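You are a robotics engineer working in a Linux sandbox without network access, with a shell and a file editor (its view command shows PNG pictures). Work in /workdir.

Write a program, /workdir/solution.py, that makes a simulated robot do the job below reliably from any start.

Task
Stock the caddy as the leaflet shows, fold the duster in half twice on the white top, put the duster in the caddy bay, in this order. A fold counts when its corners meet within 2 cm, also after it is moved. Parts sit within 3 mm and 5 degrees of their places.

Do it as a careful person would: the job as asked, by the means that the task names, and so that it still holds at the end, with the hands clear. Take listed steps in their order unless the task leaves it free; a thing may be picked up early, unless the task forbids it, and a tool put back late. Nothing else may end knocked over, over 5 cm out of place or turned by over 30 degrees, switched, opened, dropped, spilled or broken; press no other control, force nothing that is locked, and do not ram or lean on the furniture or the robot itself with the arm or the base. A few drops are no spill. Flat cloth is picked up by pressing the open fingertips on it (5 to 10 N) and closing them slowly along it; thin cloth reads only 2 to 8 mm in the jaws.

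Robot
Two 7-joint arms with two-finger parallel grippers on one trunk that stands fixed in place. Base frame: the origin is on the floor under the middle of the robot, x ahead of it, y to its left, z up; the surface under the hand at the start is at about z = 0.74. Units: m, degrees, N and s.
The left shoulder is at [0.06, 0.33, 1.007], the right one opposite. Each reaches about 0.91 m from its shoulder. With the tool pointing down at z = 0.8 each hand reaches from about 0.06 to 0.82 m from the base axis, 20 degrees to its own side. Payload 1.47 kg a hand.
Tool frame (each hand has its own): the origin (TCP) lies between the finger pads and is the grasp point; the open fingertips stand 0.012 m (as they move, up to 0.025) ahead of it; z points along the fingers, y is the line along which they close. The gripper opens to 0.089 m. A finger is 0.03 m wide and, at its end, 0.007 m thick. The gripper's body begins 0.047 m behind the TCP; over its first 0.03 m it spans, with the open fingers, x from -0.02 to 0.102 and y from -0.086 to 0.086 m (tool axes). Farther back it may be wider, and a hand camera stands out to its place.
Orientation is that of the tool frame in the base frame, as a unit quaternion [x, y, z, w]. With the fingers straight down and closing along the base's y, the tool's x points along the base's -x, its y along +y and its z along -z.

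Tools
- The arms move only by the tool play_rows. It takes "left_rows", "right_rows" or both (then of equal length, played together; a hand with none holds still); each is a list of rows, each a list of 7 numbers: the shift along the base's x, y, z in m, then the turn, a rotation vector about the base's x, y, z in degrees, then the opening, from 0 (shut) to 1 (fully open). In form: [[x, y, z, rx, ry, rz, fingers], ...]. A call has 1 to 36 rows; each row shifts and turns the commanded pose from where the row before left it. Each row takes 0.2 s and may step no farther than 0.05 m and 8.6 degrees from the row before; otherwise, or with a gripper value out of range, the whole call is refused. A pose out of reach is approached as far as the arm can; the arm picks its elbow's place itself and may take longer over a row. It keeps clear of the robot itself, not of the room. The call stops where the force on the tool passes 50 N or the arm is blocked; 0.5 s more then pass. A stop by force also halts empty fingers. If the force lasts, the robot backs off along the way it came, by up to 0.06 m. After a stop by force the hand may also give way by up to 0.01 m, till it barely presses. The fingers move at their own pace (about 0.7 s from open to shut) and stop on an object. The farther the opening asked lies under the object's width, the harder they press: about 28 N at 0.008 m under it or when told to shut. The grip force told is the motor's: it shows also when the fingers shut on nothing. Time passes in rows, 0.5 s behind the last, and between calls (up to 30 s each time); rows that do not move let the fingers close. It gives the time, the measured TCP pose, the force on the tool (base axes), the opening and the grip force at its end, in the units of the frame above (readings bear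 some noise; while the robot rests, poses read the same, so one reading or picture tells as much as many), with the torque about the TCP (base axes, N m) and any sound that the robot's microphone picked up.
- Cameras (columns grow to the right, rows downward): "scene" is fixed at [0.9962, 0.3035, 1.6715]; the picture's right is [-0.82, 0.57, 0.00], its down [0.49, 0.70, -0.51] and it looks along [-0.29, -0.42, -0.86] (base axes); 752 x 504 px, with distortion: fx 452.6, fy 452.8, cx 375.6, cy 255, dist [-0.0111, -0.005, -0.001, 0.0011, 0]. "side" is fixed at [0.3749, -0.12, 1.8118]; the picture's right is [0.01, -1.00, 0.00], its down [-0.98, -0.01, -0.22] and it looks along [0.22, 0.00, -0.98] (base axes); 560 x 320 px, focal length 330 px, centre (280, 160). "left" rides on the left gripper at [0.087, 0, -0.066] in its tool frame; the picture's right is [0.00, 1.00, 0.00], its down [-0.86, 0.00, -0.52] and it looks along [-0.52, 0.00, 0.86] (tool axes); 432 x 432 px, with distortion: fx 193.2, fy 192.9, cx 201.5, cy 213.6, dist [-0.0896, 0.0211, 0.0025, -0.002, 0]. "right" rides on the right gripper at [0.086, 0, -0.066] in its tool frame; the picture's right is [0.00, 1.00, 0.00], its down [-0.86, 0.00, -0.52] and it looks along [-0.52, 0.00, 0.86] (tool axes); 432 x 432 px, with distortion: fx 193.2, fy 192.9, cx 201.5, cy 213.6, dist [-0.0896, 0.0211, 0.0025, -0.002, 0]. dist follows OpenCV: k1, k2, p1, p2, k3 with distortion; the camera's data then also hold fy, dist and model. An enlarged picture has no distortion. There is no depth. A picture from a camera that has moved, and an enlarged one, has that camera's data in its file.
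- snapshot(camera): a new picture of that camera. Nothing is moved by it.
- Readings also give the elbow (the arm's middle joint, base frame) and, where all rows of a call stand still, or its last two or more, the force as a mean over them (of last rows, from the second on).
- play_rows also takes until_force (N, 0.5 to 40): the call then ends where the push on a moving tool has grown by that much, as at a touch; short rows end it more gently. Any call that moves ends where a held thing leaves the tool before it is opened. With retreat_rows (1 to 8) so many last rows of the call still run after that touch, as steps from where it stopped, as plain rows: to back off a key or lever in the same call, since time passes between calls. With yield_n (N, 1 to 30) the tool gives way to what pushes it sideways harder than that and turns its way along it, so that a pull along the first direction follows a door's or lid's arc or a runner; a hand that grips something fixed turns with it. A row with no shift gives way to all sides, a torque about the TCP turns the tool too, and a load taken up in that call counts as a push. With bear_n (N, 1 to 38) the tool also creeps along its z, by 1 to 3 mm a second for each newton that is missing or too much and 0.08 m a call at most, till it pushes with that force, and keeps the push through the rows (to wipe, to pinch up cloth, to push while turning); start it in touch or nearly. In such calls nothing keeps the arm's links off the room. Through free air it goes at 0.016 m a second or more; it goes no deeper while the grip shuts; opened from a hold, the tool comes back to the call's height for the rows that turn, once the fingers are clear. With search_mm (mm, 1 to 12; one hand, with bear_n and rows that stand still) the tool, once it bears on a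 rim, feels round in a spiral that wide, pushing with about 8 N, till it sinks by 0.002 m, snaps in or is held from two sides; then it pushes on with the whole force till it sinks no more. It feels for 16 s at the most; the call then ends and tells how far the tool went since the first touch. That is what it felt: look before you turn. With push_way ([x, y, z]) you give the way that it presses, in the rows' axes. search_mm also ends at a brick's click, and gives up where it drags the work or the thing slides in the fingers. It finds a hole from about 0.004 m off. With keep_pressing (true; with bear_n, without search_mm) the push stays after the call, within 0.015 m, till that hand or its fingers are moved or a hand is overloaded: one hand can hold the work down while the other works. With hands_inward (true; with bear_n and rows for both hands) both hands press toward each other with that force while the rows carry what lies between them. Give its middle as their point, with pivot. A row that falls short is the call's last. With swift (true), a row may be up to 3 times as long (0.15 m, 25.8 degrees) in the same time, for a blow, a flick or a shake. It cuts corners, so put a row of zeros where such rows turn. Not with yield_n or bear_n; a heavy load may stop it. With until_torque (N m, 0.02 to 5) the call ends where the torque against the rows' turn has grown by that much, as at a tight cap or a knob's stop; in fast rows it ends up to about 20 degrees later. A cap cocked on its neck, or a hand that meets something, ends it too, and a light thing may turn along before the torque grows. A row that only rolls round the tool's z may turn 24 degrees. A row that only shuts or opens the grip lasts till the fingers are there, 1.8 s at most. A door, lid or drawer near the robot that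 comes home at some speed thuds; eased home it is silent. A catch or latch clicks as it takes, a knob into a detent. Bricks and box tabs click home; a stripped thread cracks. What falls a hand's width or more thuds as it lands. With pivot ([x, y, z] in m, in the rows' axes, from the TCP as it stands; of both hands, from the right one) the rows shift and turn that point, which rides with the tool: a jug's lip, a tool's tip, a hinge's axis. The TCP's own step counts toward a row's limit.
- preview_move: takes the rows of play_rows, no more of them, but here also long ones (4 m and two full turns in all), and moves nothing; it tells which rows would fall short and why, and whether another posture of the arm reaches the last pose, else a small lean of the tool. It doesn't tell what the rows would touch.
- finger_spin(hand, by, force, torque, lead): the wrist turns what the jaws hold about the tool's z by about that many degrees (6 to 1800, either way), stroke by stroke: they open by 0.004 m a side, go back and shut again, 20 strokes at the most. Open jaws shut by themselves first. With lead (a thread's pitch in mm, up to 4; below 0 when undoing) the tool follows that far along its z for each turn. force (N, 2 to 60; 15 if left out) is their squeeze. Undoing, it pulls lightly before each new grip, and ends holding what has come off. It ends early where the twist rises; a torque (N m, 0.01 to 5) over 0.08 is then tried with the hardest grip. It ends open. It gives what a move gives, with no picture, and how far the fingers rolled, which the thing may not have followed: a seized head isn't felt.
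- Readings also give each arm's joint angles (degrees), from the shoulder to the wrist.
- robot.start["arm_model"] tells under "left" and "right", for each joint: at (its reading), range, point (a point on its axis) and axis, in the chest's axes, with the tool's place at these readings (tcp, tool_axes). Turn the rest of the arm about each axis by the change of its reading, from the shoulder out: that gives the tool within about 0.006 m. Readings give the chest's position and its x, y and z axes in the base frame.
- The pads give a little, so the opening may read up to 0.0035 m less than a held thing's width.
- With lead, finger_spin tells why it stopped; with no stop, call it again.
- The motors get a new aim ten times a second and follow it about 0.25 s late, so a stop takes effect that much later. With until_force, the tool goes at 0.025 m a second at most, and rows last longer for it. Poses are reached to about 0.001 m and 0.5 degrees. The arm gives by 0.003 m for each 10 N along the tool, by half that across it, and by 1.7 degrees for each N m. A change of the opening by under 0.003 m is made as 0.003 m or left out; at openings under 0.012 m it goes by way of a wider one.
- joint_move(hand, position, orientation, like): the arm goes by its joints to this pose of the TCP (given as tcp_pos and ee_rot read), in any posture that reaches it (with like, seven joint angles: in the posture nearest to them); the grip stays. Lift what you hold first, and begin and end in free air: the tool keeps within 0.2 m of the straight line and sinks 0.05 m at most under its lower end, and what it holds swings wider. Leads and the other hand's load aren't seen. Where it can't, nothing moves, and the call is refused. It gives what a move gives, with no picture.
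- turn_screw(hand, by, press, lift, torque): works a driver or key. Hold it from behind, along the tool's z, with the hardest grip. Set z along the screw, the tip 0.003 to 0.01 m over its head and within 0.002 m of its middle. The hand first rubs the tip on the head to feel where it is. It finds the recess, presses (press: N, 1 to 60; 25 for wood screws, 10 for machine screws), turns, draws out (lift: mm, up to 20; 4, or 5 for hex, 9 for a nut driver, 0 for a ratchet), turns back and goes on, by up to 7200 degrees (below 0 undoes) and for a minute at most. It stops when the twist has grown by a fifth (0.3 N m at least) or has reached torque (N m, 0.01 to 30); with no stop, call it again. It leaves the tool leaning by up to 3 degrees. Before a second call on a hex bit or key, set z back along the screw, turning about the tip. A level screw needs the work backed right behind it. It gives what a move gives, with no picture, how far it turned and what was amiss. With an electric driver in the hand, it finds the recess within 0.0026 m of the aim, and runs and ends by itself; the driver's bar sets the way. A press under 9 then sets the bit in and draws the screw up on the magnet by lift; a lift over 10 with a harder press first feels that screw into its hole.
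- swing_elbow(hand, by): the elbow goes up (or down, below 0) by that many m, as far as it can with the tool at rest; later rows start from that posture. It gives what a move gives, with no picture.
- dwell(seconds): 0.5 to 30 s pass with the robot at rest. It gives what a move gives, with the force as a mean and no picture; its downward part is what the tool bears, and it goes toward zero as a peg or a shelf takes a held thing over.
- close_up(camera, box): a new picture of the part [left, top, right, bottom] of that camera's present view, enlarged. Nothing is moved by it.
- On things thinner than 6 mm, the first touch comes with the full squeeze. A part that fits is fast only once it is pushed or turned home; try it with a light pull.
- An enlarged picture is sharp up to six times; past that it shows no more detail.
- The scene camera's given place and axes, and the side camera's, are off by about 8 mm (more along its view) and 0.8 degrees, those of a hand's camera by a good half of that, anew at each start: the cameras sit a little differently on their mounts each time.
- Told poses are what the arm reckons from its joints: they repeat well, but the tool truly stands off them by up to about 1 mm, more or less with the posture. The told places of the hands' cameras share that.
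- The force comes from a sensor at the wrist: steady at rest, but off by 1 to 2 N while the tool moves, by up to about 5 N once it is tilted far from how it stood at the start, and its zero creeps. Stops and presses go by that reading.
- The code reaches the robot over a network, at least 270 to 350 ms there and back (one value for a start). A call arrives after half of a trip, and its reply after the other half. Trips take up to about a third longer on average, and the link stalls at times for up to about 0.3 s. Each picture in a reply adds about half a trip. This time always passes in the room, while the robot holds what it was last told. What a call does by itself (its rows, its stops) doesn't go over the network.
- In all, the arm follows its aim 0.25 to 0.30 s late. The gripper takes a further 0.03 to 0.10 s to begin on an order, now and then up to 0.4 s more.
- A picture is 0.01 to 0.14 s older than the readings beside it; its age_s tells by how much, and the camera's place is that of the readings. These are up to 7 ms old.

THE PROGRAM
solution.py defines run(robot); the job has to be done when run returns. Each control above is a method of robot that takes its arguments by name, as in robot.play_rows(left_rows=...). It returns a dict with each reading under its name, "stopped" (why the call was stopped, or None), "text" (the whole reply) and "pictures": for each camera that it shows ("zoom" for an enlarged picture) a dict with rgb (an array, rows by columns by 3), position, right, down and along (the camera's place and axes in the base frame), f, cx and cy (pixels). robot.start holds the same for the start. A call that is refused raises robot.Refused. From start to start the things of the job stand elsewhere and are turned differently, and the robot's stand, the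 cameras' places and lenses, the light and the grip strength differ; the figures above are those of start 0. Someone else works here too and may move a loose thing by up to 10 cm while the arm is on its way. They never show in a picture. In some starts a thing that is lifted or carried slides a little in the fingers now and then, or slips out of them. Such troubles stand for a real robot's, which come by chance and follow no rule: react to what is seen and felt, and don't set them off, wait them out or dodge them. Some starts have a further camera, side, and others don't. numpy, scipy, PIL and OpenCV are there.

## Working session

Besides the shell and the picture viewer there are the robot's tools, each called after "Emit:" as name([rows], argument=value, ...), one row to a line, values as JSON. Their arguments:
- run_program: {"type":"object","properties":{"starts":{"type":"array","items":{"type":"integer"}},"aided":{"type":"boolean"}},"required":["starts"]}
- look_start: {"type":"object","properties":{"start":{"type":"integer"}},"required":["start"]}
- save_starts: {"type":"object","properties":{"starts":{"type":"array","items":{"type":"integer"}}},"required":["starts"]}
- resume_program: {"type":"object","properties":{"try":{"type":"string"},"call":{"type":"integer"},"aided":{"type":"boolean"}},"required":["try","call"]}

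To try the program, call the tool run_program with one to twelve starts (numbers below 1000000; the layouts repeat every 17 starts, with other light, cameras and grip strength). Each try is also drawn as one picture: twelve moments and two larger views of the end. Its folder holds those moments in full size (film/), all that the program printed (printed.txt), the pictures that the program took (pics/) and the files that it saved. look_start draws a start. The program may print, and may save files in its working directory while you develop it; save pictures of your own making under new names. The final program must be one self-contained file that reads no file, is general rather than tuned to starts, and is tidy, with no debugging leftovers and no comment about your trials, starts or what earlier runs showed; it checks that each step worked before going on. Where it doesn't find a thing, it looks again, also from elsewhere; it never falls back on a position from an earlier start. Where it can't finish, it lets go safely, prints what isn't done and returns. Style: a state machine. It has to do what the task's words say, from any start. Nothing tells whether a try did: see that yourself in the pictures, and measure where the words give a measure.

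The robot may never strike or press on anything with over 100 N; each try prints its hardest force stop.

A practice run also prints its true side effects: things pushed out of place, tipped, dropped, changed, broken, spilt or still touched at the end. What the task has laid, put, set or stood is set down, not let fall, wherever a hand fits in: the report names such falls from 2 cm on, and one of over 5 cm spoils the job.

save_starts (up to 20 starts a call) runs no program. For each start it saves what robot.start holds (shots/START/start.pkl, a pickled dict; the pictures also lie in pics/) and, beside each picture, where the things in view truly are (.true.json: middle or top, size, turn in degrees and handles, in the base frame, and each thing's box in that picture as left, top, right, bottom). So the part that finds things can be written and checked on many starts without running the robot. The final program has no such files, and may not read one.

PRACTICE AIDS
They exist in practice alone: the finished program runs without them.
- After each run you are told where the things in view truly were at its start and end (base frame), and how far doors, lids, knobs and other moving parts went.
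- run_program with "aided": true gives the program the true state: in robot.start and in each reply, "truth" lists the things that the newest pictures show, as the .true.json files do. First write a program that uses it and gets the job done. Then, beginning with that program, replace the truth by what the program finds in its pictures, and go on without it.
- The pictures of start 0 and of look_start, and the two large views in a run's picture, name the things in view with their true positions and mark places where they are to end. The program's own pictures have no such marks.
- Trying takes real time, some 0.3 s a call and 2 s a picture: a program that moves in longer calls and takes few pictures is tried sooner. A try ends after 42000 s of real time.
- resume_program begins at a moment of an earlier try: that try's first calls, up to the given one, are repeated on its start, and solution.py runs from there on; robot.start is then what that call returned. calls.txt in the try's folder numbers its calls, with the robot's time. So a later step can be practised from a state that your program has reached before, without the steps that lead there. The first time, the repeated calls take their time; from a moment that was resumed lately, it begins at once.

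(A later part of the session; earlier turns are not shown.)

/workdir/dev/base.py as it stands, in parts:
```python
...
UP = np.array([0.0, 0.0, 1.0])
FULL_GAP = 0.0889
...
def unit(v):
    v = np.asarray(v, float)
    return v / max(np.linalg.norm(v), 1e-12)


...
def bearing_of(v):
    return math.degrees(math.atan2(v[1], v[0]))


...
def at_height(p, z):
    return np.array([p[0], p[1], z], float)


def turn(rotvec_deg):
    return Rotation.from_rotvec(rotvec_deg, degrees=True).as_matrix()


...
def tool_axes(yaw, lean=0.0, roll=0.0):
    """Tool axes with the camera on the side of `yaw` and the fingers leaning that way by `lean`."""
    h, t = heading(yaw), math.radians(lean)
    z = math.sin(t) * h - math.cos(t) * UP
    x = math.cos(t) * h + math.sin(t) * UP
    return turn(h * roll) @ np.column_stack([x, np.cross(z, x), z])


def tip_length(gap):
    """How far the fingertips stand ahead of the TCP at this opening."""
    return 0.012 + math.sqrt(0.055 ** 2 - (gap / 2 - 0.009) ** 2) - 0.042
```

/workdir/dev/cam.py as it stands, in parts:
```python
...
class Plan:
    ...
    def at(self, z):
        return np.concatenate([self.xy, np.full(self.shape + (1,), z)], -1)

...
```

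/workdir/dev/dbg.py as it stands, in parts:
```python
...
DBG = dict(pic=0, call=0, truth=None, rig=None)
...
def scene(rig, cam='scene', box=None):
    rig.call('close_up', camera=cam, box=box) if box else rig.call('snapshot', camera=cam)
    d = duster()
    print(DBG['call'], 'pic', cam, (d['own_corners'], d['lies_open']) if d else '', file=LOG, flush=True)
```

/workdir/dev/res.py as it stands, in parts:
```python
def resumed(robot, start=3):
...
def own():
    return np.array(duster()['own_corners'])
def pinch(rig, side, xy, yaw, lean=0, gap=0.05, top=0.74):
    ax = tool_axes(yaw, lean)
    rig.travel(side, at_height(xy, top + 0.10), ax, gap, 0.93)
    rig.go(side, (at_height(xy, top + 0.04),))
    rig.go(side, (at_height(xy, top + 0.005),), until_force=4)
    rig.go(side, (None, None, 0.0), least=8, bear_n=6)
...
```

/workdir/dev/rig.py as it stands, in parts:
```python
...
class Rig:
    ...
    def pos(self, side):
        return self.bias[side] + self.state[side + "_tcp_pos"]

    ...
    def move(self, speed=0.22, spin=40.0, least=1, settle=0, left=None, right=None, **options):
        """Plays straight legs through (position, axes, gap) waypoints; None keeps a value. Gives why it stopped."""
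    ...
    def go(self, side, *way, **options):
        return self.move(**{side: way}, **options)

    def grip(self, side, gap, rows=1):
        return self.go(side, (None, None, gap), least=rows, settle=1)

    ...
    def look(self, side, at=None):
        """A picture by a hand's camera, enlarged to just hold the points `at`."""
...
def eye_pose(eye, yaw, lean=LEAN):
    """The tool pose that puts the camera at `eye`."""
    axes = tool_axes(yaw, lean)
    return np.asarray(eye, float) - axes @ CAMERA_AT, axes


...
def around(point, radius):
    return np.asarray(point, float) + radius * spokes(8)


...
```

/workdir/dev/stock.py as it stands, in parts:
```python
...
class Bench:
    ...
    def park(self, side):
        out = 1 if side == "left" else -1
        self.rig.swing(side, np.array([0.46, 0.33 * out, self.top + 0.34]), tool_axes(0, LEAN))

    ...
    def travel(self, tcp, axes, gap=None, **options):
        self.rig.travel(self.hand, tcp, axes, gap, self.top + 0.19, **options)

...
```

Emit:
resume_program(try="012_start3", call=205, aided=true)

```text
start 3: the program ran to its end; ended at 433 s after 30 calls; force stops 0; side effects: duster is still touched; picture: runs/013_start3/film.png
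truly, at the start (base frame, m): spare capacitor middle [0.548, -0.193, 0.766], turned -87.0 degrees; spare capacitor middle [0.653, -0.166, 0.766], turned -114.0 degrees; spare capacitor middle [0.678, 0.064, 0.766], turned -128.0 degrees; spare capacitor middle [0.766, -0.102, 0.766], turned -54.0 degrees; spare capacitor middle [0.764, -0.191, 0.766], turned -120.0 degrees; spare bearing middle [0.706, -0.071, 0.745], turned -85.0 degrees; spare bearing middle [0.596, -0.124, 0.745], turned -72.0 degrees; spare bearing middle [0.54, -0.128, 0.745], turned -92.0 degrees; rubber bobbin middle [0.624, -0.019, 0.753], turned -110.0 degrees; rubber bobbin middle [0.822, -0.156, 0.753], turned -71.0 degrees; duster middle [0.671, 0.211, 0.761], its own corners [[0.72, 0.25, 0.741], [0.786, 0.159, 0.742], [0.646, 0.246, 0.792], [0.588, 0.315, 0.744]], 22% lying open; white top top [0.845, -0.065, 0.74], turned -90.0 degrees; caddy bay top [0.649, -0.375, 0.746], turned -90.0 degrees
truly, at the end (base frame, m): spare capacitor middle [0.857, -0.423, 0.772], turned -93.0 degrees; spare capacitor middle [0.858, -0.471, 0.772], turned -119.0 degrees; spare capacitor middle [0.857, -0.374, 0.772], turned -147.0 degrees; spare capacitor middle [0.857, -0.327, 0.772], turned -63.0 degrees; spare capacitor middle [0.857, -0.279, 0.772], turned -127.0 degrees; spare bearing middle [0.799, -0.326, 0.773], turned -98.0 degrees; spare bearing middle [0.799, -0.279, 0.773], turned -82.0 degrees; spare bearing middle [0.799, -0.375, 0.773], turned -105.0 degrees; rubber bobbin middle [0.798, -0.422, 0.781], turned -126.0 degrees; rubber bobbin middle [0.799, -0.471, 0.781], turned -78.0 degrees; duster middle [0.627, 0.056, 0.866], its own corners [[0.634, -0.031, 0.763], [0.608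, -0.014, 1.062], [0.651, 0.044, 0.794], [0.692, 0.201, 0.742]], 18% lying open; white top top [0.845, -0.065, 0.74], turned -90.0 degrees; caddy bay top [0.65, -0.375, 0.746], turned -90.0 degrees
```

```bash
cd /workdir/dev; cut -c1-200 ../runs/013_start3/log.txt;  ./show 4 400 013:206-260
```

```text
206 joint t380.4/67 |r[ 0.4604 -0.3302  1.0802] F[0.1 0.2 1. ] g88.9/0 J[-5, -38, 4, 143, 5, 45, -4]  
207 play_ t382.6/72 |l[0.6389 0.001  1.2017] F[-0.6  0.8 -0.3] g11.7/25 J[22, 44, 31, 21, -23, 97, -3]  
208 play_ t388.1/86 |l[0.6413 0.3597 0.8188] F[-0.7 -0.4  1. ] g11.7/24 J[-16, 32, 15, 99, -11, 50, -33]  
209 play_ t391.8/95 |r[0.6242 0.0287 0.9799] F[-0.3  0.2  1.3] g88.9/0 J[10, 21, 25, 102, -19, 30, 16]  
210 pic right ([[0.67, 0.187, 0.741], [0.612, -0.019, 0.759], [0.628, 0.212, 0.742], [0.629, 0.376, 0.807]], 0.35)
211 play_ t395.7/104 |r[0.6168 0.0088 0.8395] F[ 0.3 -0.2 -0.2] g49.9/0 J[11, 47, 30, 75, -24, 64, -36]  
212 play_ t397.1/107 |r[0.6172 0.0083 0.7804] F[0.6 0.4 0.1] g49.9/0 J[12, 52, 28, 77, -26, 58, -35]  
213 play_ t399.0/113 |r[0.6166 0.0089 0.7655] F[0.2 0.  0.7] g50.4/0 J[12, 53, 28, 77, -27, 56, -35] TOUCH 
214 play_ t402.1/123 |r[0.6179 0.0086 0.7672] F[0.4 0.  4.8] g2.9/11 J[12, 53, 28, 77, -27, 56, -35]  
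215 pic right ([[0.669, 0.187, 0.741], [0.623, -0.016, 0.752], [0.628, 0.212, 0.742], [0.629, 0.376, 0.807]], 0.33)
216 play_ t403.9/129 |l[0.6398 0.3598 0.7798] F[-0.6 -0.4  0.3] g11.7/24 J[-15, 36, 14, 100, -12, 45, -32]  
217 play_ t405.7/133 |l[0.6396 0.3602 0.78  ] F[-0.6 -0.2  0.7] g60.5/0 J[-15, 36, 14, 100, -12, 45, -32]  
218 play_ t407.5/137 |l[0.6196 0.3793 0.9207] F[-0.7 -0.1  0.6] g60.5/0 J[-19, 21, 16, 99, -7, 62, -38]  
219 joint t409.8/142 |l[0.4591 0.3295 1.0795] F[ 1.2  0.1 -0.2] g60.5/0 J[-4, -38, 3, 143, 4, 45, -3]  
220 play_ t412.9/153 |r[0.617  0.0028 1.0635] F[ 0.6  0.8 -1. ] g2.9/12 J[26, 54, 22, 21, -18, 107, -25]  ['right hand out of reach, approached as far as the arm can: row 11 (row 11: the arm is stretc
221 joint t416.1/163 |l[0.449  0.3291 0.9998] F[-0.5 -0.6 -1.3] g60.5/0 J[52, -76, -87, 154, 26, 36, -110]  
222 play_ t417.3/168 |r[0.6154 0.0026 1.0667] F[ 0.3  0.5 -0.6] g2.9/13 J[26, 51, 19, 24, -15, 105, -24]  ['right hand out of reach, approached as far as the arm can: row 1 (row 1: the arm is stretche
223 pic left ([[0.628, -0.039, 0.755], [0.61, -0.023, 1.052], [0.654, 0.041, 0.783], [0.684, 0.21, 0.741]], 0.19)
224 play_ t419.1/174 |r[0.6156 0.0022 1.0684] F[ 0.4  0.4 -0.6] g2.9/12 J[27, 52, 19, 23, -15, 106, -25]  ['right hand out of reach, approached as far as the arm can: row 1 (row 1: the arm is stretche
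225 pic left ([[0.629, -0.038, 0.757], [0.61, -0.023, 1.053], [0.654, 0.042, 0.784], [0.684, 0.21, 0.741]], 0.19)
226 play_ t420.8/178 |r[0.6155 0.0023 1.0691] F[ 0.4  0.5 -0.8] g2.9/12 J[27, 52, 18, 23, -15, 106, -24]  ['right hand out of reach, approached as far as the arm can: row 1 (row 1: the arm is stretche
227 pic left ([[0.629, -0.039, 0.758], [0.61, -0.023, 1.055], [0.654, 0.042, 0.786], [0.685, 0.209, 0.741]], 0.19)
228 play_ t422.6/185 |r[0.6139 0.0017 1.0712] F[ 0.7  0.3 -0.9] g2.9/12 J[27, 51, 16, 25, -13, 106, -23]  ['right hand out of reach, approached as far as the arm can: row 1 (row 1: the arm is stretche
229 pic left ([[0.628, -0.04, 0.761], [0.607, -0.023, 1.057], [0.652, 0.038, 0.788], [0.691, 0.203, 0.742]], 0.19)
230 joint t426.4/197 |l[0.4597 0.3297 1.0797] F[ 0.7 -0.3 -0.2] g60.5/0 J[-4, -38, 3, 143, 3, 45, -2]  
231 play_ t427.8/201 |r[0.6149 0.0081 1.0771] F[ 0.5  0.4 -0.4] g2.9/12 J[28, 52, 16, 21, -12, 106, -23]  ['right hand out of reach, approached as far as the arm can: row 1 (row 1: the arm is stretche
232 play_ t428.9/204 |r[0.6145 0.0101 1.0772] F[ 0.7  0.4 -0.5] g2.9/12 J[28, 52, 16, 22, -12, 105, -23]  ['right hand out of reach, approached as far as the arm can: row 1 (row 1: the arm is stretche
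233 play_ t431.9/211 |l[0.6226 0.1218 0.9792] F[ 0.3  0.4 -1.1] g60.5/0 J[10, 7, 10, 118, 10, 25, -19]  
234 pic left ([[0.634, -0.031, 0.763], [0.608, -0.014, 1.062], [0.651, 0.044, 0.794], [0.692, 0.201, 0.742]], 0.18)
235 pic scene ([[0.634, -0.031, 0.763], [0.608, -0.014, 1.062], [0.651, 0.044, 0.794], [0.692, 0.201, 0.742]], 0.18)
```

View /workdir/v/a.png

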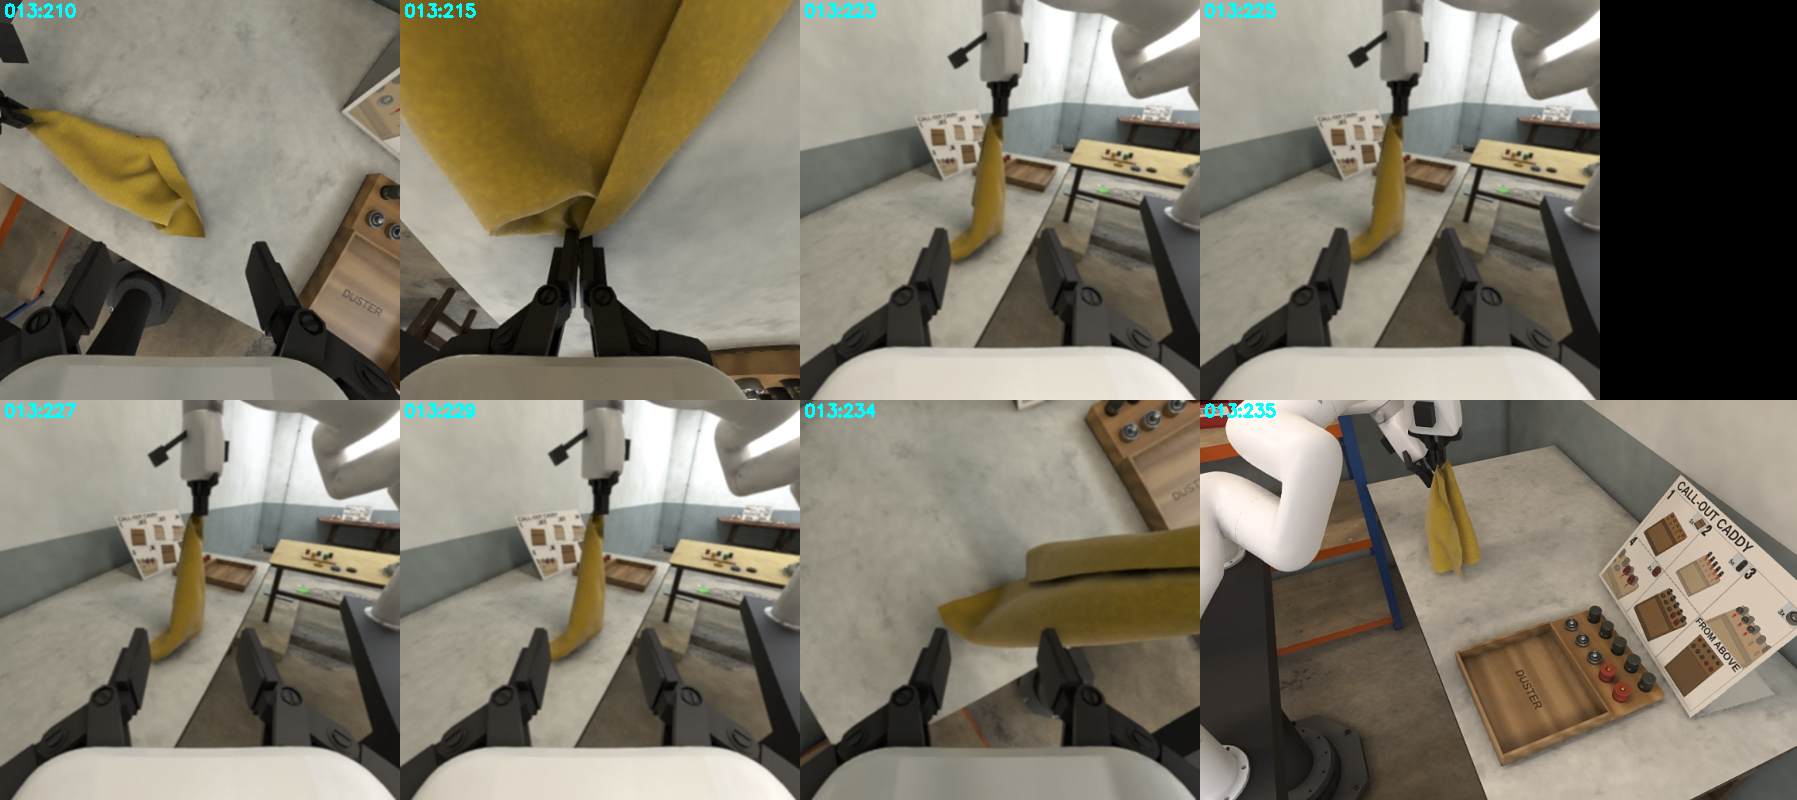

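```bash
cd /workdir/dev; cat > x3.py <<'E'
def fwd(axes, deg): return turn([0, -deg, 0]) @ axes
def run(robot):
    DBG['first'] = 235
    rig, b = resumed(robot)
    b.park('left')
    rig.go('right', ([0.61, -0.02, 1.04],), ([0.60, -0.20, 0.82], tool_axes(80, 0)), speed=0.12)
    rig.travel('left', *eye_pose([0.66, 0.1, 1.08], -30), None, 0.95); rig.look('left')
    c = own()[3]; way = unit(at_height(own()[1] - c, 0))
    pinch(rig, 'left', c + 0.028 * way, bearing_of(way))
    L, R = tool_axes(-90, 0), tool_axes(90, 0)
    rig.move(left=[([0.58, 0.16, 1.0], fwd(L, 20))], right=[([0.58, -0.16, 1.0], fwd(R, 20))], speed=0.15)
    rig.move(left=[([0.58, 0.22, 1.0],)], right=[([0.58, -0.22, 1.0],)], until_force=2.5, settle=0)
    scene(rig); rig.look('left')
    y = (rig.pos('left')[1] - rig.pos('right')[1]) / 2 - 0.004
    rig.move(left=[([0.54, y, 0.97],), ([0.58, y, 0.90],), ([0.78, y, 0.775], fwd(L, 30))], right=[([0.54, -y, 0.97],), ([0.58, -y, 0.90],), ([0.78, -y, 0.775], fwd(R, 30))], speed=0.12)
    scene(rig)
    rig.move(left=[(None, None, 0.05)], right=[(None, None, 0.05)], least=3)
    rig.move(left=[([0.74, y + 0.03, 0.92],)], right=[([0.74, -y - 0.03, 0.92],)])
    b.park('left')
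    rig.travel('right', *eye_pose([0.66, 0.0, 1.08], 0), FULL_GAP, 0.95); rig.look('right'); rig.look('right', around([0.68, 0, 0.74], 0.23))
E
./mk base.py cam.py caddy.py parts.py rig.py stock.py dbg.py res.py x3.py
cat > ll <<'E'
#!/bin/bash
# compact log
cat /workdir/runs/$1*/log.txt | sed -E 's/ J\[[^]]*\]//g; s/ +/ /g; s/(\.[0-9]{3})[0-9]+/\1/g; s/play_ t/t/; s/\], \[/][/g; s/0\./\./g; s/, /,/g' | grep -E "${2:-.}" | cut -c1-${3:-190}
E
chmod +x ll
```

```text
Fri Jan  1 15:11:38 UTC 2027
```

Emit:
resume_program(try="013_start3", call=235, aided=true)

```text
start 3: the program ran to its end; ended at 481 s after 20 calls; force stops 0; side effects: none; picture: runs/014_start3/film.png
truly, at the start (base frame, m): spare capacitor middle [0.548, -0.193, 0.766], turned -87.0 degrees; spare capacitor middle [0.653, -0.166, 0.766], turned -114.0 degrees; spare capacitor middle [0.678, 0.064, 0.766], turned -128.0 degrees; spare capacitor middle [0.766, -0.102, 0.766], turned -54.0 degrees; spare capacitor middle [0.764, -0.191, 0.766], turned -120.0 degrees; spare bearing middle [0.706, -0.071, 0.745], turned -85.0 degrees; spare bearing middle [0.596, -0.124, 0.745], turned -72.0 degrees; spare bearing middle [0.54, -0.128, 0.745], turned -92.0 degrees; rubber bobbin middle [0.624, -0.019, 0.753], turned -110.0 degrees; rubber bobbin middle [0.822, -0.156, 0.753], turned -71.0 degrees; duster middle [0.671, 0.211, 0.761], its own corners [[0.72, 0.25, 0.741], [0.786, 0.159, 0.742], [0.646, 0.246, 0.792], [0.588, 0.315, 0.744]], 22% lying open; white top top [0.845, -0.065, 0.74], turned -90.0 degrees; caddy bay top [0.649, -0.375, 0.746], turned -90.0 degrees
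truly, at the end (base frame, m): spare capacitor middle [0.857, -0.423, 0.772], turned -93.0 degrees; spare capacitor middle [0.858, -0.471, 0.772], turned -119.0 degrees; spare capacitor middle [0.857, -0.374, 0.772], turned -147.0 degrees; spare capacitor middle [0.857, -0.327, 0.772], turned -63.0 degrees; spare capacitor middle [0.857, -0.279, 0.772], turned -127.0 degrees; spare bearing middle [0.799, -0.326, 0.773], turned -98.0 degrees; spare bearing middle [0.799, -0.279, 0.773], turned -82.0 degrees; spare bearing middle [0.799, -0.375, 0.773], turned -105.0 degrees; rubber bobbin middle [0.798, -0.422, 0.781], turned -126.0 degrees; rubber bobbin middle [0.799, -0.471, 0.781], turned -78.0 degrees; duster middle [0.746, -0.02, 0.746], its own corners [[0.606, -0.027, 0.741], [0.798, -0.247, 0.744], [0.595, 0.0, 0.741], [0.831, 0.204, 0.763]], 47% lying open; white top top [0.845, -0.065, 0.74], turned -90.0 degrees; caddy bay top [0.65, -0.375, 0.746], turned -90.0 degrees
```

```bash
cd /workdir/dev; ./ll 014;  ./show 3 400 014:236-290
```

```text
236 joint t436.1/174 |l[.458 .330 1.081 ] F[ 1. . -.4] g6.1/0 
237 t44.2/187 |r[ .600 -.201 .820] F[ .5 .4 -.4] g2.4/27 
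238 t442.7/194 |l[.623 .120 .979] F[-.1 .5 -1.6] g6.1/0 
239 pic left ([[.617,-.038,.741][.598,-.227,.766][.641,-.025,.741][.616,.206,.744]],.42)
240 t446.7/208 |l[.614 .177 .838] F[-.4 -.3 .6] g51.3/0 
241 t448.1/212 |l[.615 .177 .781] F[-.5 -.4 .6] g51.3/0 
242 t45.0/219 |l[.615 .177 .764] F[-.7 -.6 2.1] g51.3/0 TOUCH 
243 t457.7/251 |l[.616 .177 .767] F[.1 .1 6.2] g5.5/3 
244 t46.5/261 |l[.577 .160 .997] F[ .5 -.3 -.1] g2.4/28 |r[ .579 -.159 1.000] F[.4 .5 .1] g2.4/27 
245 t464.1/271 |l[.579 .216 .998] F[ .5 -1.7 -.3] g2.4/28 |r[ .580 -.217 .999] F[.5 2.5 .2] g2.4/27 TOUCH 
246 pic scene ([[.589,-.018,.794][.604,-.245,.952][.604,.0,.771][.582,.239,.995]],.18)
247 pic left ([[.589,-.018,.794][.604,-.245,.952][.605,.0,.771][.582,.239,.995]],.18)
248 t469.6/292 |l[.780 .212 .776] F[ 1.3 -1.8 .4] g2.4/28 |r[ .779 -.212 .775] F[.1 1.9 2. ] g2.4/27 
249 pic scene ([[.607,-.018,.741][.793,-.236,.741][.595,.007,.741][.782,.237,.772]],.44)
250 t472.3/301 |l[.779 .214 .776] F[ 1.3 -.1 .6] g5.4/0 |r[ .779 -.213 .775] F[-.1 .6 3.5] g5.4/0 
251 t474.2/304 |l[.739 .242 .920] F[ .9 .1 -.2] g5.4/0 |r[ .739 -.242 .919] F[.2 .3 1.2] g49.9/0 
252 joint t476.7/306 |l[.458 .329 1.079] F[ 1.2 -.3 -.2] g5.4/0 
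253 t48.0/307 |r[ .618 -.001 .978] F[.5 .4 .5] g88.9/0 
254 pic right ([[.606,-.027,.741][.798,-.247,.744][.595,.0,.741][.831,.204,.763]],.47)
255 pic right ([[.606,-.027,.741][.798,-.247,.744][.595,.0,.741][.831,.204,.763]],.47)
```

View /workdir/v/a.png

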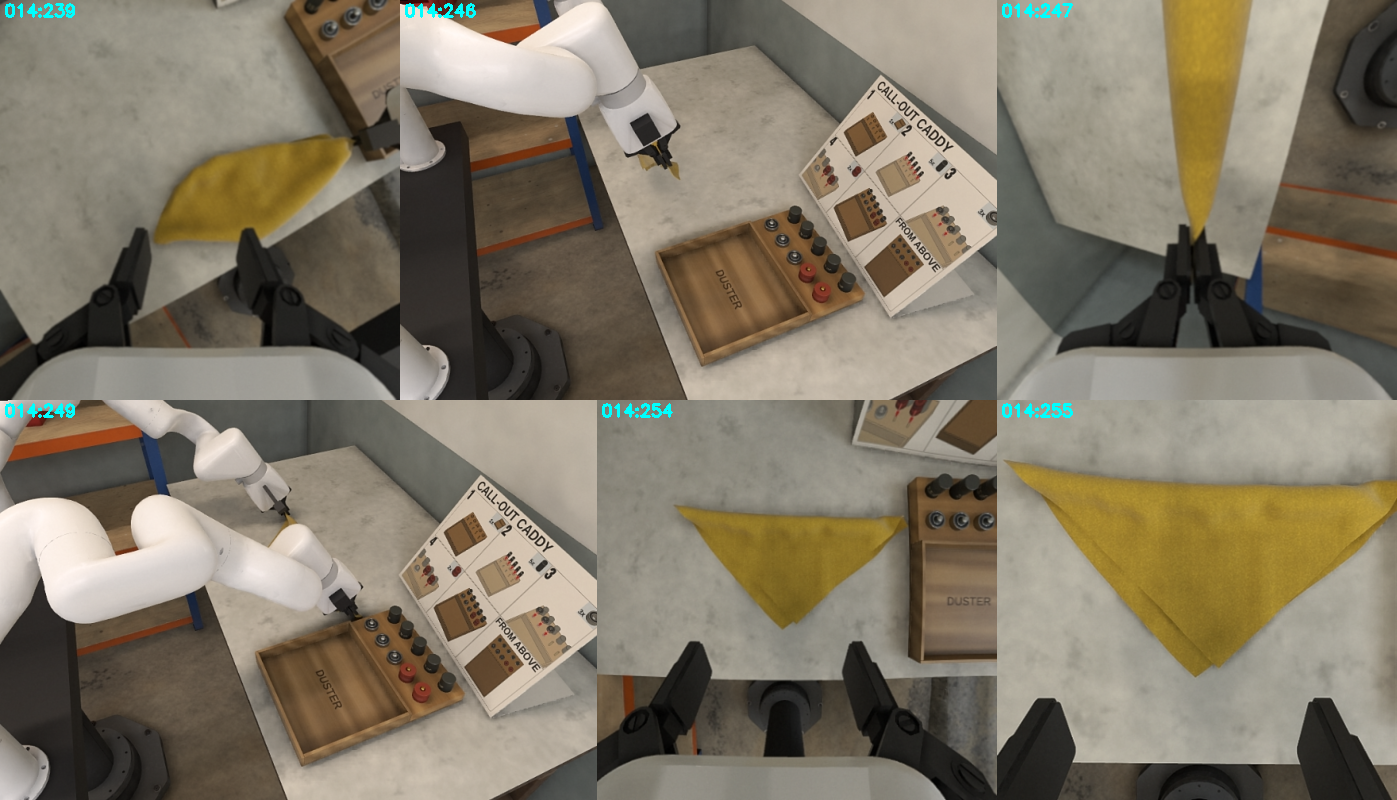

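```bash
cd /workdir/dev; sed -i 's/s\/0\\\.\/\\\.\/g/s\/\\b0\\.\/.\/g/' ll; cat ll; cat > x4.py <<'E'
def run(robot):
    DBG['first'] = 255
    rig, b = resumed(robot)
    for xy, yaw, lean, gap in (((0.645, -0.012), 0, 0, 0.05), ((0.645, -0.012), 0, 30, 0.04), ((0.645, -0.012), 0, 0, 0.025)):
        ax = tool_axes(yaw, lean)
        off = ax @ [-0.014 if lean else 0, 0, 0.024]
        pinch(rig, 'right', np.array(xy) - off[:2], yaw, lean, gap)
        p = rig.pos('right')
        rig.go('right', (p + [0.01, 0, 0.06],), speed=0.1); scene(rig); rig.look('right')
        rig.go('right', (p + [0, 0, 0.002],), speed=0.1); rig.grip('right', gap, 3)
        rig.go('right', (p + [-0.05, 0, 0.12],)); rig.look('right')
    ax = tool_axes(0, 0)
    rig.go('right', ([0.66, -0.01, 0.79], ax, 0.0)); rig.go('right', ([0.66, -0.01, 0.75],), until_force=2)
    rig.go('right', (rig.pos('right') + [0, -0.04, 0],), bear_n=3, speed=0.03)
    rig.go('right', ([0.6, -0.02, 0.9], tool_axes(0, 30), FULL_GAP)); rig.look('right')
E
./mk base.py cam.py caddy.py parts.py rig.py stock.py dbg.py res.py x4.py
```

```text
#!/bin/bash
# compact log
cat /workdir/runs/$1*/log.txt | sed -E 's/ J\[[^]]*\]//g; s/ +/ /g; s/(\.[0-9]{3})[0-9]+/\1/g; s/play_ t/t/; s/\], \[/][/g; s/\b0\././g; s/, /,/g' | grep -E "${2:-.}" | cut -c1-${3:-190}
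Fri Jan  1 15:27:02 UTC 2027
```

Emit:
resume_program(try="014_start3", call=255, aided=true)

```text
start 3: the program ran to its end; ended at 555 s after 38 calls; force stops 0; side effects: none; picture: runs/015_start3/film.png
truly, at the start (base frame, m): spare capacitor middle [0.548, -0.193, 0.766], turned -87.0 degrees; spare capacitor middle [0.653, -0.166, 0.766], turned -114.0 degrees; spare capacitor middle [0.678, 0.064, 0.766], turned -128.0 degrees; spare capacitor middle [0.766, -0.102, 0.766], turned -54.0 degrees; spare capacitor middle [0.764, -0.191, 0.766], turned -120.0 degrees; spare bearing middle [0.706, -0.071, 0.745], turned -85.0 degrees; spare bearing middle [0.596, -0.124, 0.745], turned -72.0 degrees; spare bearing middle [0.54, -0.128, 0.745], turned -92.0 degrees; rubber bobbin middle [0.624, -0.019, 0.753], turned -110.0 degrees; rubber bobbin middle [0.822, -0.156, 0.753], turned -71.0 degrees; duster middle [0.671, 0.211, 0.761], its own corners [[0.72, 0.25, 0.741], [0.786, 0.159, 0.742], [0.646, 0.246, 0.792], [0.588, 0.315, 0.744]], 22% lying open; white top top [0.845, -0.065, 0.74], turned -90.0 degrees; caddy bay top [0.649, -0.375, 0.746], turned -90.0 degrees
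truly, at the end (base frame, m): spare capacitor middle [0.857, -0.423, 0.772], turned -93.0 degrees; spare capacitor middle [0.858, -0.471, 0.772], turned -119.0 degrees; spare capacitor middle [0.857, -0.374, 0.772], turned -147.0 degrees; spare capacitor middle [0.857, -0.327, 0.772], turned -63.0 degrees; spare capacitor middle [0.857, -0.279, 0.772], turned -127.0 degrees; spare bearing middle [0.799, -0.326, 0.773], turned -98.0 degrees; spare bearing middle [0.799, -0.279, 0.773], turned -82.0 degrees; spare bearing middle [0.799, -0.375, 0.773], turned -105.0 degrees; rubber bobbin middle [0.798, -0.422, 0.781], turned -126.0 degrees; rubber bobbin middle [0.799, -0.471, 0.781], turned -78.0 degrees; duster middle [0.735, -0.04, 0.748], its own corners [[0.607, -0.079, 0.744], [0.779, -0.243, 0.744], [0.592, -0.06, 0.741], [0.748, 0.179, 0.754]], 39% lying open; white top top [0.845, -0.065, 0.74], turned -90.0 degrees; caddy bay top [0.65, -0.375, 0.746], turned -90.0 degrees; wooden caddy middle [0.711, -0.375, 0.769], turned -90.0 degrees
```

```bash
cd /workdir/dev; ./ll 015;  ./show 4 340 015:256-310
```

```text
256 t483.6/134 |r[ .645 -.011 .841] F[.8 .5 . ] g49.5/0 
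257 t484.9/135 |r[ .645 -.011 .781] F[1. .6 .3] g49.5/0 
258 t486.8/138 |r[ .645 -.012 .766] F[.7 .4 1.2] g49.5/0 TOUCH 
259 t494.7/165 |r[ .646 -.012 .768] F[ .7 -1.4 5.7] g6.8/3 
260 t497.2/173 |r[ .654 -.011 .822] F[ .8 .4 -.3] g3.3/28 
261 pic scene ([[.614,-.01,.799][.768,-.234,.746][.603,-.005,.796][.798,.203,.75]],.4)
262 pic right ([[.614,-.01,.799][.768,-.234,.746][.603,-.005,.796][.798,.203,.75]],.4)
263 t499.9/185 |r[ .646 -.012 .771] F[1.2 .5 1.3] g3.3/28 
264 t502.2/192 |r[ .645 -.013 .769] F[ .5 .5 -.1] g49.9/0 
265 t503.9/195 |r[ .596 -.012 .889] F[.8 .5 .2] g49.9/0 
266 pic right ([[.604,-.024,.749][.768,-.234,.745][.59,-.012,.745][.799,.204,.751]],.43)
267 t506.7/197 |r[ .644 -.013 .840] F[.2 .5 .8] g39.2/0 
268 t508.2/198 |r[ .645 -.010 .780] F[.3 .5 .9] g39.2/0 
269 t509.8/201 |r[ .645 -.011 .771] F[. .8 1.9] g39.2/0 TOUCH 
270 t518.8/231 |r[ .648 -.012 .771] F[-.9 -.6 6.9] g6.8/9 
271 t520.6/238 |r[ .657 -.011 .828] F[.2 .4 1. ] g6.8/9 
272 pic scene ([[.617,-.018,.803][.763,-.228,.745][.606,-.023,.802][.789,.202,.752]],.38)
273 pic right ([[.617,-.018,.803][.763,-.228,.745][.606,-.023,.802][.789,.202,.752]],.38)
274 t523.5/249 |r[ .648 -.012 .773] F[-.1 .6 1.4] g6.8/8 
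275 t525.8/253 |r[ .648 -.012 .773] F[.1 .4 1. ] g39.6/0 
276 t527.5/254 |r[ .597 -.012 .890] F[.2 .6 1. ] g39.6/0 
277 pic right ([[.609,-.033,.752][.763,-.228,.745][.594,-.018,.743][.79,.202,.753]],.4)
278 t529.9/256 |r[ .644 -.012 .840] F[ .7 .1 -.1] g24.4/0 
279 t531.2/257 |r[ .645 -.011 .780] F[1.1 .3 .5] g24.4/0 
280 t533.0/261 |r[ .645 -.011 .769] F[.4 .6 1.2] g24.4/0 TOUCH 
281 t536.5/273 |r[ .646 -.011 .768] F[. .3 6.6] g4.0/23 
282 t538.2/280 |r[ .655 -.011 .823] F[ .5 .5 -.4] g4.0/23 
283 pic scene ([[.618,-.015,.794][.747,-.22,.745][.602,-.01,.795][.778,.194,.753]],.36)
284 pic right ([[.618,-.015,.794][.747,-.22,.745][.602,-.01,.795][.778,.194,.753]],.36)
285 t540.9/289 |r[ .646 -.011 .771] F[.3 .2 .8] g4.0/22 
286 t543.5/294 |r[ .646 -.011 .771] F[.4 .2 . ] g24.4/0 
287 t545.1/297 |r[ .596 -.010 .889 ] F[.5 .4 .2] g24.4/0 
288 pic right ([[.608,-.024,.745][.747,-.221,.744][.594,-.013,.746][.779,.194,.754]],.37)
289 t548.0/300 |r[ .660 -.011 .791] F[ .5 .4 -.1] g0.0/23 
290 t550.1/306 |r[ .660 -.010 .771 ] F[.5 .5 1.3] g0.0/23 TOUCH 
291 t552.5/313 |r[ .660 -.049 .769] F[.4 1.5 3.2] g0.0/23 
292 t554.1/316 |r[ .599 -.021 .898] F[.9 . 1.5] g88.9/0 
293 pic right ([[.607,-.079,.744][.779,-.243,.744][.592,-.06,.741][.748,.179,.754]],.39)
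```

View /workdir/v/a.png

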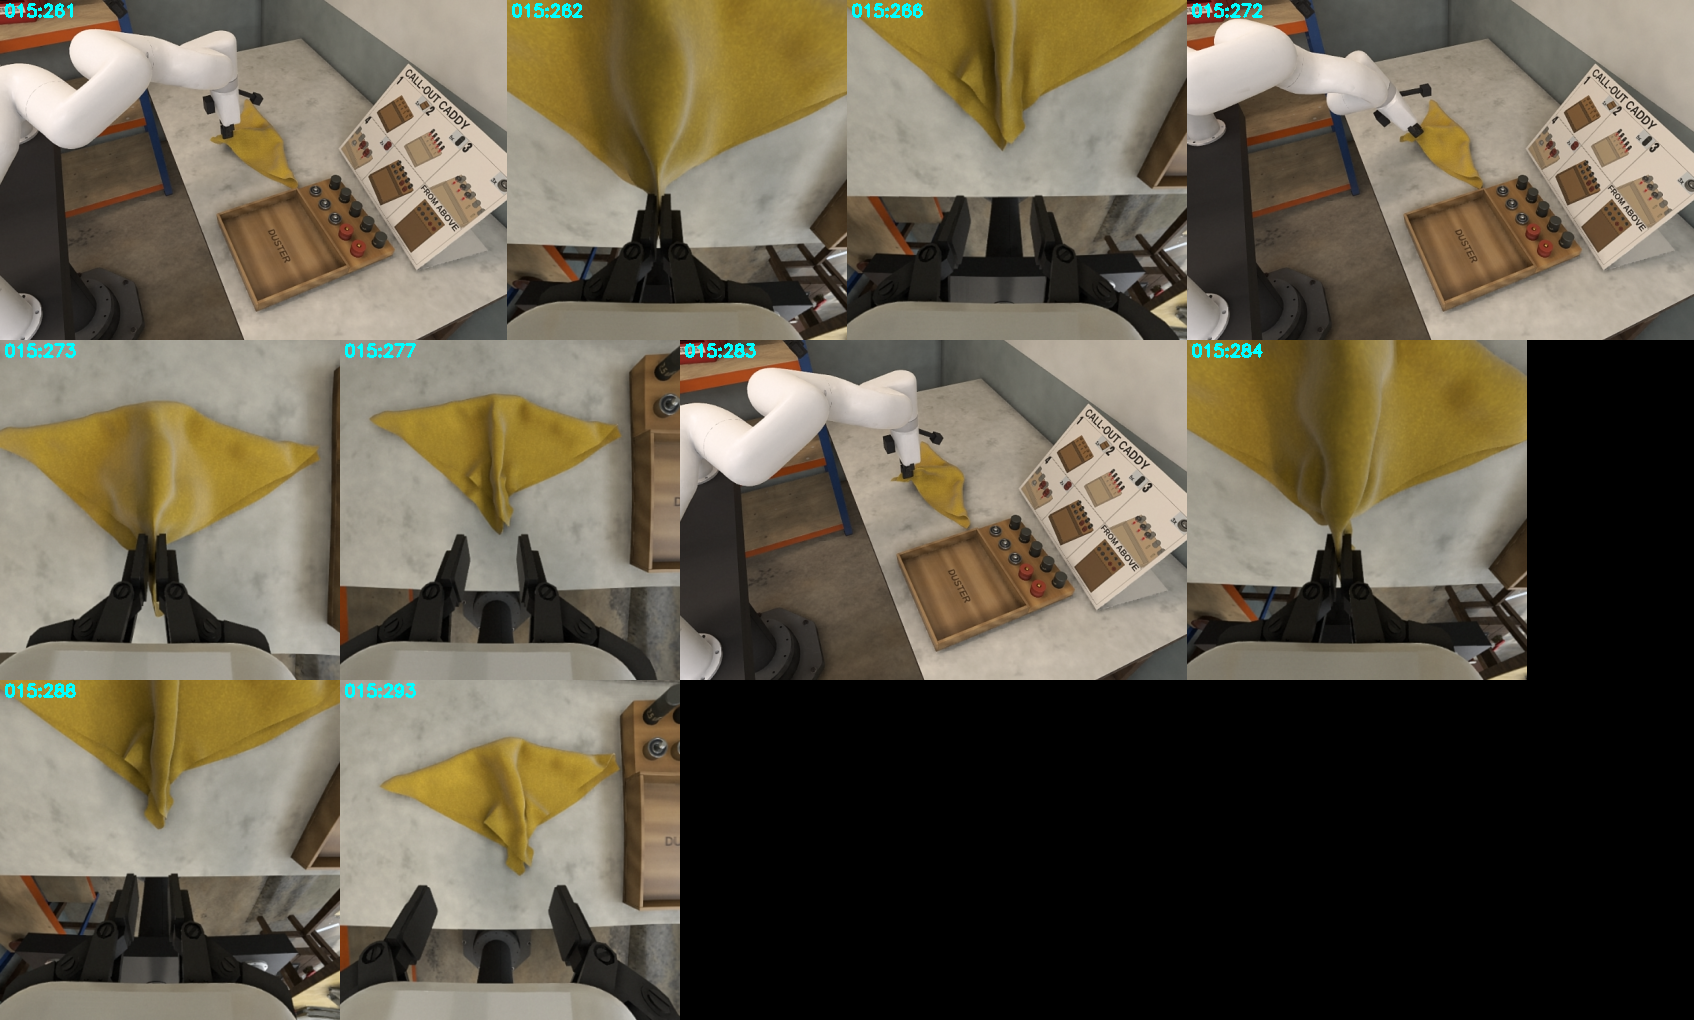

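```bash
cd /workdir/dev; cat >> res.py <<'E'
def fwd(axes, deg): return turn([0, -deg, 0]) @ axes
def touch_tcp(xy, ax, gap, top=0.74):
    tip = tip_length(gap)
    lean = abs(ax[2, 0])
    off = ax @ [-0.014 * np.sign(ax[2, 0]) * min(1, lean / 0.2), 0, tip]
    return at_height(xy, top) - off
def pinch2(rig, gap=0.04, rows=6, force=6, **spots):
    goal = {s: (touch_tcp(xy, ax, gap), ax) for s, (xy, ax) in spots.items()}
    for s, (p, ax) in goal.items():
        rig.travel(s, p + 0.07 * UP, ax, gap, 0.93)
    for s, (p, ax) in goal.items():
        rig.go(s, (p + 0.012 * UP,))
        rig.go(s, (p - 0.01 * UP,), until_force=4)
        rig.go(s, (None, None, 0.0), least=rows, bear_n=force, push_way=[0, 0, -1])
        rig.grip(s, 0.0)
        rig.go(s, (rig.pos(s) + 0.006 * UP,))
def top_view(rig, b, side='right', at=(0.67, 0.0)):
    rig.travel(side, *eye_pose([at[0] - 0.03, at[1], 1.08], 0), FULL_GAP, 0.95); rig.look(side, around([at[0], at[1], 0.74], 0.23))
E
cat > x5.py <<'E'
def run(robot):
    DBG['first'] = 249
    rig, b = resumed(robot)
    rig.grip('left', 0.04); rig.go('left', (rig.pos('left') + [-0.04, 0.03, 0.12],))
    rig.travel('left', *eye_pose([0.62, 0.05, 0.98], 0)); rig.look('left')
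    c = own()[2]; e = unit(at_height(own()[3] - c, 0))
    pinch2(rig, 0.025, left=(c + 0.016 * e, tool_axes(bearing_of(e), 0)))
    rig.look('left')
    L, R = tool_axes(90, 0), tool_axes(90, 0)
    rig.move(left=[([0.62, 0.10, 0.9],), ([0.56, 0.12, 1.10], fwd(L, 40))], right=[([0.68, -0.14, 0.9],), ([0.56, -0.12, 1.10], fwd(R, 40))], speed=0.15)
    rig.move(left=[([0.56, 0.18, 1.10],)], right=[([0.56, -0.18, 1.10],)], until_force=2.5)
    scene(rig)
    y = (rig.pos('left')[1] - rig.pos('right')[1]) / 2 - 0.006
    rig.move(left=[([0.53, y, 1.08],), ([0.55, y, 1.03],), ([0.82, y, 0.775], fwd(L, 30))], right=[([0.53, -y, 1.08],), ([0.55, -y, 1.03],), ([0.82, -y, 0.775], fwd(R, 30))], speed=0.12)
    scene(rig)
    rig.move(left=[(None, None, 0.03)], right=[(None, None, 0.03)], least=3)
    rig.move(left=[([0.78, y + 0.01, 0.90],)], right=[([0.78, -y - 0.01, 0.90],)])
    b.park('left')
    top_view(rig, b)
E
./mk base.py cam.py caddy.py parts.py rig.py stock.py dbg.py res.py x5.py
```

```text
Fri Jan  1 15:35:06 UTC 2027
```

Emit:
resume_program(try="014_start3", call=249, aided=true)

```text
start 3: the program ran to its end; ended at 523 s after 21 calls; force stops 0; side effects: none; picture: runs/016_start3/film.png
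truly, at the start (base frame, m): spare capacitor middle [0.548, -0.193, 0.766], turned -87.0 degrees; spare capacitor middle [0.653, -0.166, 0.766], turned -114.0 degrees; spare capacitor middle [0.678, 0.064, 0.766], turned -128.0 degrees; spare capacitor middle [0.766, -0.102, 0.766], turned -54.0 degrees; spare capacitor middle [0.764, -0.191, 0.766], turned -120.0 degrees; spare bearing middle [0.706, -0.071, 0.745], turned -85.0 degrees; spare bearing middle [0.596, -0.124, 0.745], turned -72.0 degrees; spare bearing middle [0.54, -0.128, 0.745], turned -92.0 degrees; rubber bobbin middle [0.624, -0.019, 0.753], turned -110.0 degrees; rubber bobbin middle [0.822, -0.156, 0.753], turned -71.0 degrees; duster middle [0.671, 0.211, 0.761], its own corners [[0.72, 0.25, 0.741], [0.786, 0.159, 0.742], [0.646, 0.246, 0.792], [0.588, 0.315, 0.744]], 22% lying open; white top top [0.845, -0.065, 0.74], turned -90.0 degrees; caddy bay top [0.649, -0.375, 0.746], turned -90.0 degrees
truly, at the end (base frame, m): spare capacitor middle [0.857, -0.423, 0.772], turned -93.0 degrees; spare capacitor middle [0.858, -0.471, 0.772], turned -119.0 degrees; spare capacitor middle [0.857, -0.374, 0.772], turned -147.0 degrees; spare capacitor middle [0.857, -0.327, 0.772], turned -63.0 degrees; spare capacitor middle [0.857, -0.279, 0.772], turned -127.0 degrees; spare bearing middle [0.799, -0.326, 0.773], turned -98.0 degrees; spare bearing middle [0.799, -0.279, 0.773], turned -82.0 degrees; spare bearing middle [0.799, -0.375, 0.773], turned -105.0 degrees; rubber bobbin middle [0.798, -0.422, 0.781], turned -126.0 degrees; rubber bobbin middle [0.799, -0.471, 0.781], turned -78.0 degrees; duster middle [0.661, -0.144, 0.757], its own corners [[0.675, -0.173, 0.741], [0.829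, -0.189, 0.741], [0.569, -0.176, 0.758], [0.582, -0.023, 0.741]], 32% lying open; white top top [0.845, -0.065, 0.74], turned -90.0 degrees; caddy bay top [0.65, -0.375, 0.746], turned -90.0 degrees
```

```bash
cd /workdir/dev; ./ll 016;  ./show 3 360 016:250-310
```

```text
250 t471.9/130 |l[.779 .213 .775] F[ .9 -.4 -.5] g40.5/0 
251 t474.2/140 |l[.741 .243 .894] F[ .9 -.1 -.3] g40.5/0 
252 t478.4/154 |l[.577 .050 .880] F[ 1.1 . -.2] g40.5/0 
253 pic left ([[.606,-.028,.741][.803,-.235,.743][.595,-.001,.741][.835,.201,.762]],.45)
254 t481.9/169 |l[.607 .009 .834] F[-.7 . .5] g24.0/0 
255 t483.2/174 |l[.607 .009 .778 ] F[-.1 -.6 1. ] g24.0/0 
256 t484.9/180 |l[.607 .009 .768] F[-.5 -.1 1.3] g24.0/0 TOUCH 
257 t487.8/189 |l[.607 .009 .766] F[-.8 -.1 5.6] g0.0/23 
258 t489.1/193 |l[.607 .009 .766] F[-.6 -.1 5.7] g0.0/23 
259 t490.3/196 |l[.606 .009 .768] F[-.6 -.1 .5] g0.0/23 
260 pic left ([[.603,-.025,.742][.803,-.235,.743][.589,.004,.741][.835,.201,.762]],.46)
261 t495.4/211 |l[.559 .119 1.099] F[ 1.4 -.3 -.3] g0.0/23 |r[ .559 -.120 1.099] F[.1 .3 1.1] g2.4/28 
262 t499.6/223 |l[.559 .180 1.100] F[ 1.5 -.4 -.4] g0.0/23 |r[ .560 -.179 1.099] F[.2 .2 1. ] g2.4/27 
263 pic scene ([[.637,-.175,.819][.594,-.197,1.053][.584,-.188,.793][.581,-.022,.741]],.15)
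264 t505.4/243 |l[.820 .173 .775] F[ 1.3 . -.4] g0.0/22 |r[ .820 -.174 .776] F[.2 .5 1. ] g2.4/27 
265 pic scene ([[.675,-.173,.741][.826,-.192,.741][.569,-.176,.758][.582,-.023,.741]],.31)
266 t512.7/265 |l[.819 .173 .775] F[ .7 -.4 -.4] g29.9/0 |r[ .820 -.174 .776] F[.4 .4 1. ] g30.4/0 
267 t515.0/268 |l[.780 .183 .899] F[ .9 -.5 -.5] g29.9/0 |r[ .779 -.183 .899] F[.4 .4 .9] g30.4/0 
268 joint t519.0/270 |l[.459 .33 1.08 ] F[ .6 -.5 -.5] g29.9/0 
269 t522.6/272 |r[.598 .000 .979] F[.2 .8 1.2] g88.9/0 
270 pic right ([[.675,-.173,.741][.829,-.189,.741][.569,-.176,.758][.582,-.023,.741]],.32)
```

View /workdir/v/a.png

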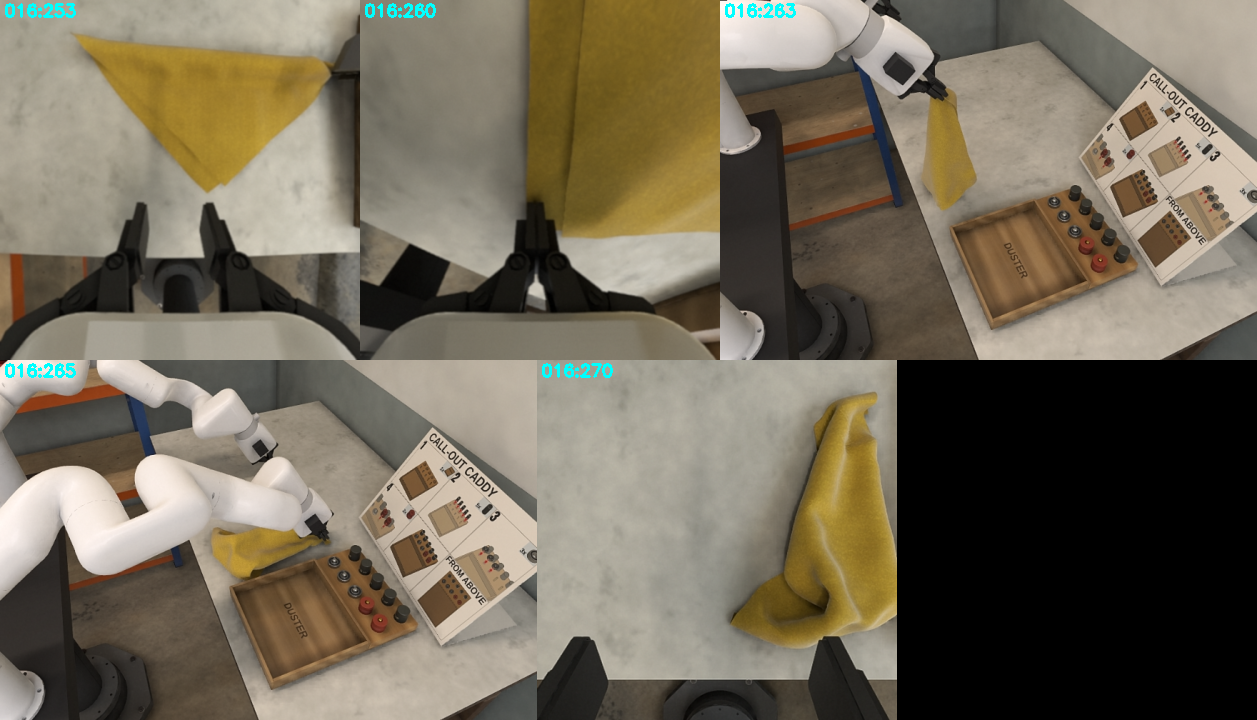

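```bash
cd /workdir/dev; sed -i 's/pinch2(rig, 0.025, left=(c + 0.016 \* e, tool_axes(bearing_of(e), 0)))/pinch2(rig, 0.036, left=(c + 0.026 * e, tool_axes(bearing_of(e) - 90, 0)))/; s/L, R = tool_axes(90, 0), tool_axes(90, 0)/L, R = tool_axes(-45, 0), tool_axes(90, 0)/' x5.py; ./mk base.py cam.py caddy.py parts.py rig.py stock.py dbg.py res.py x5.py
```

```text
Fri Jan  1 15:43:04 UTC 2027
```

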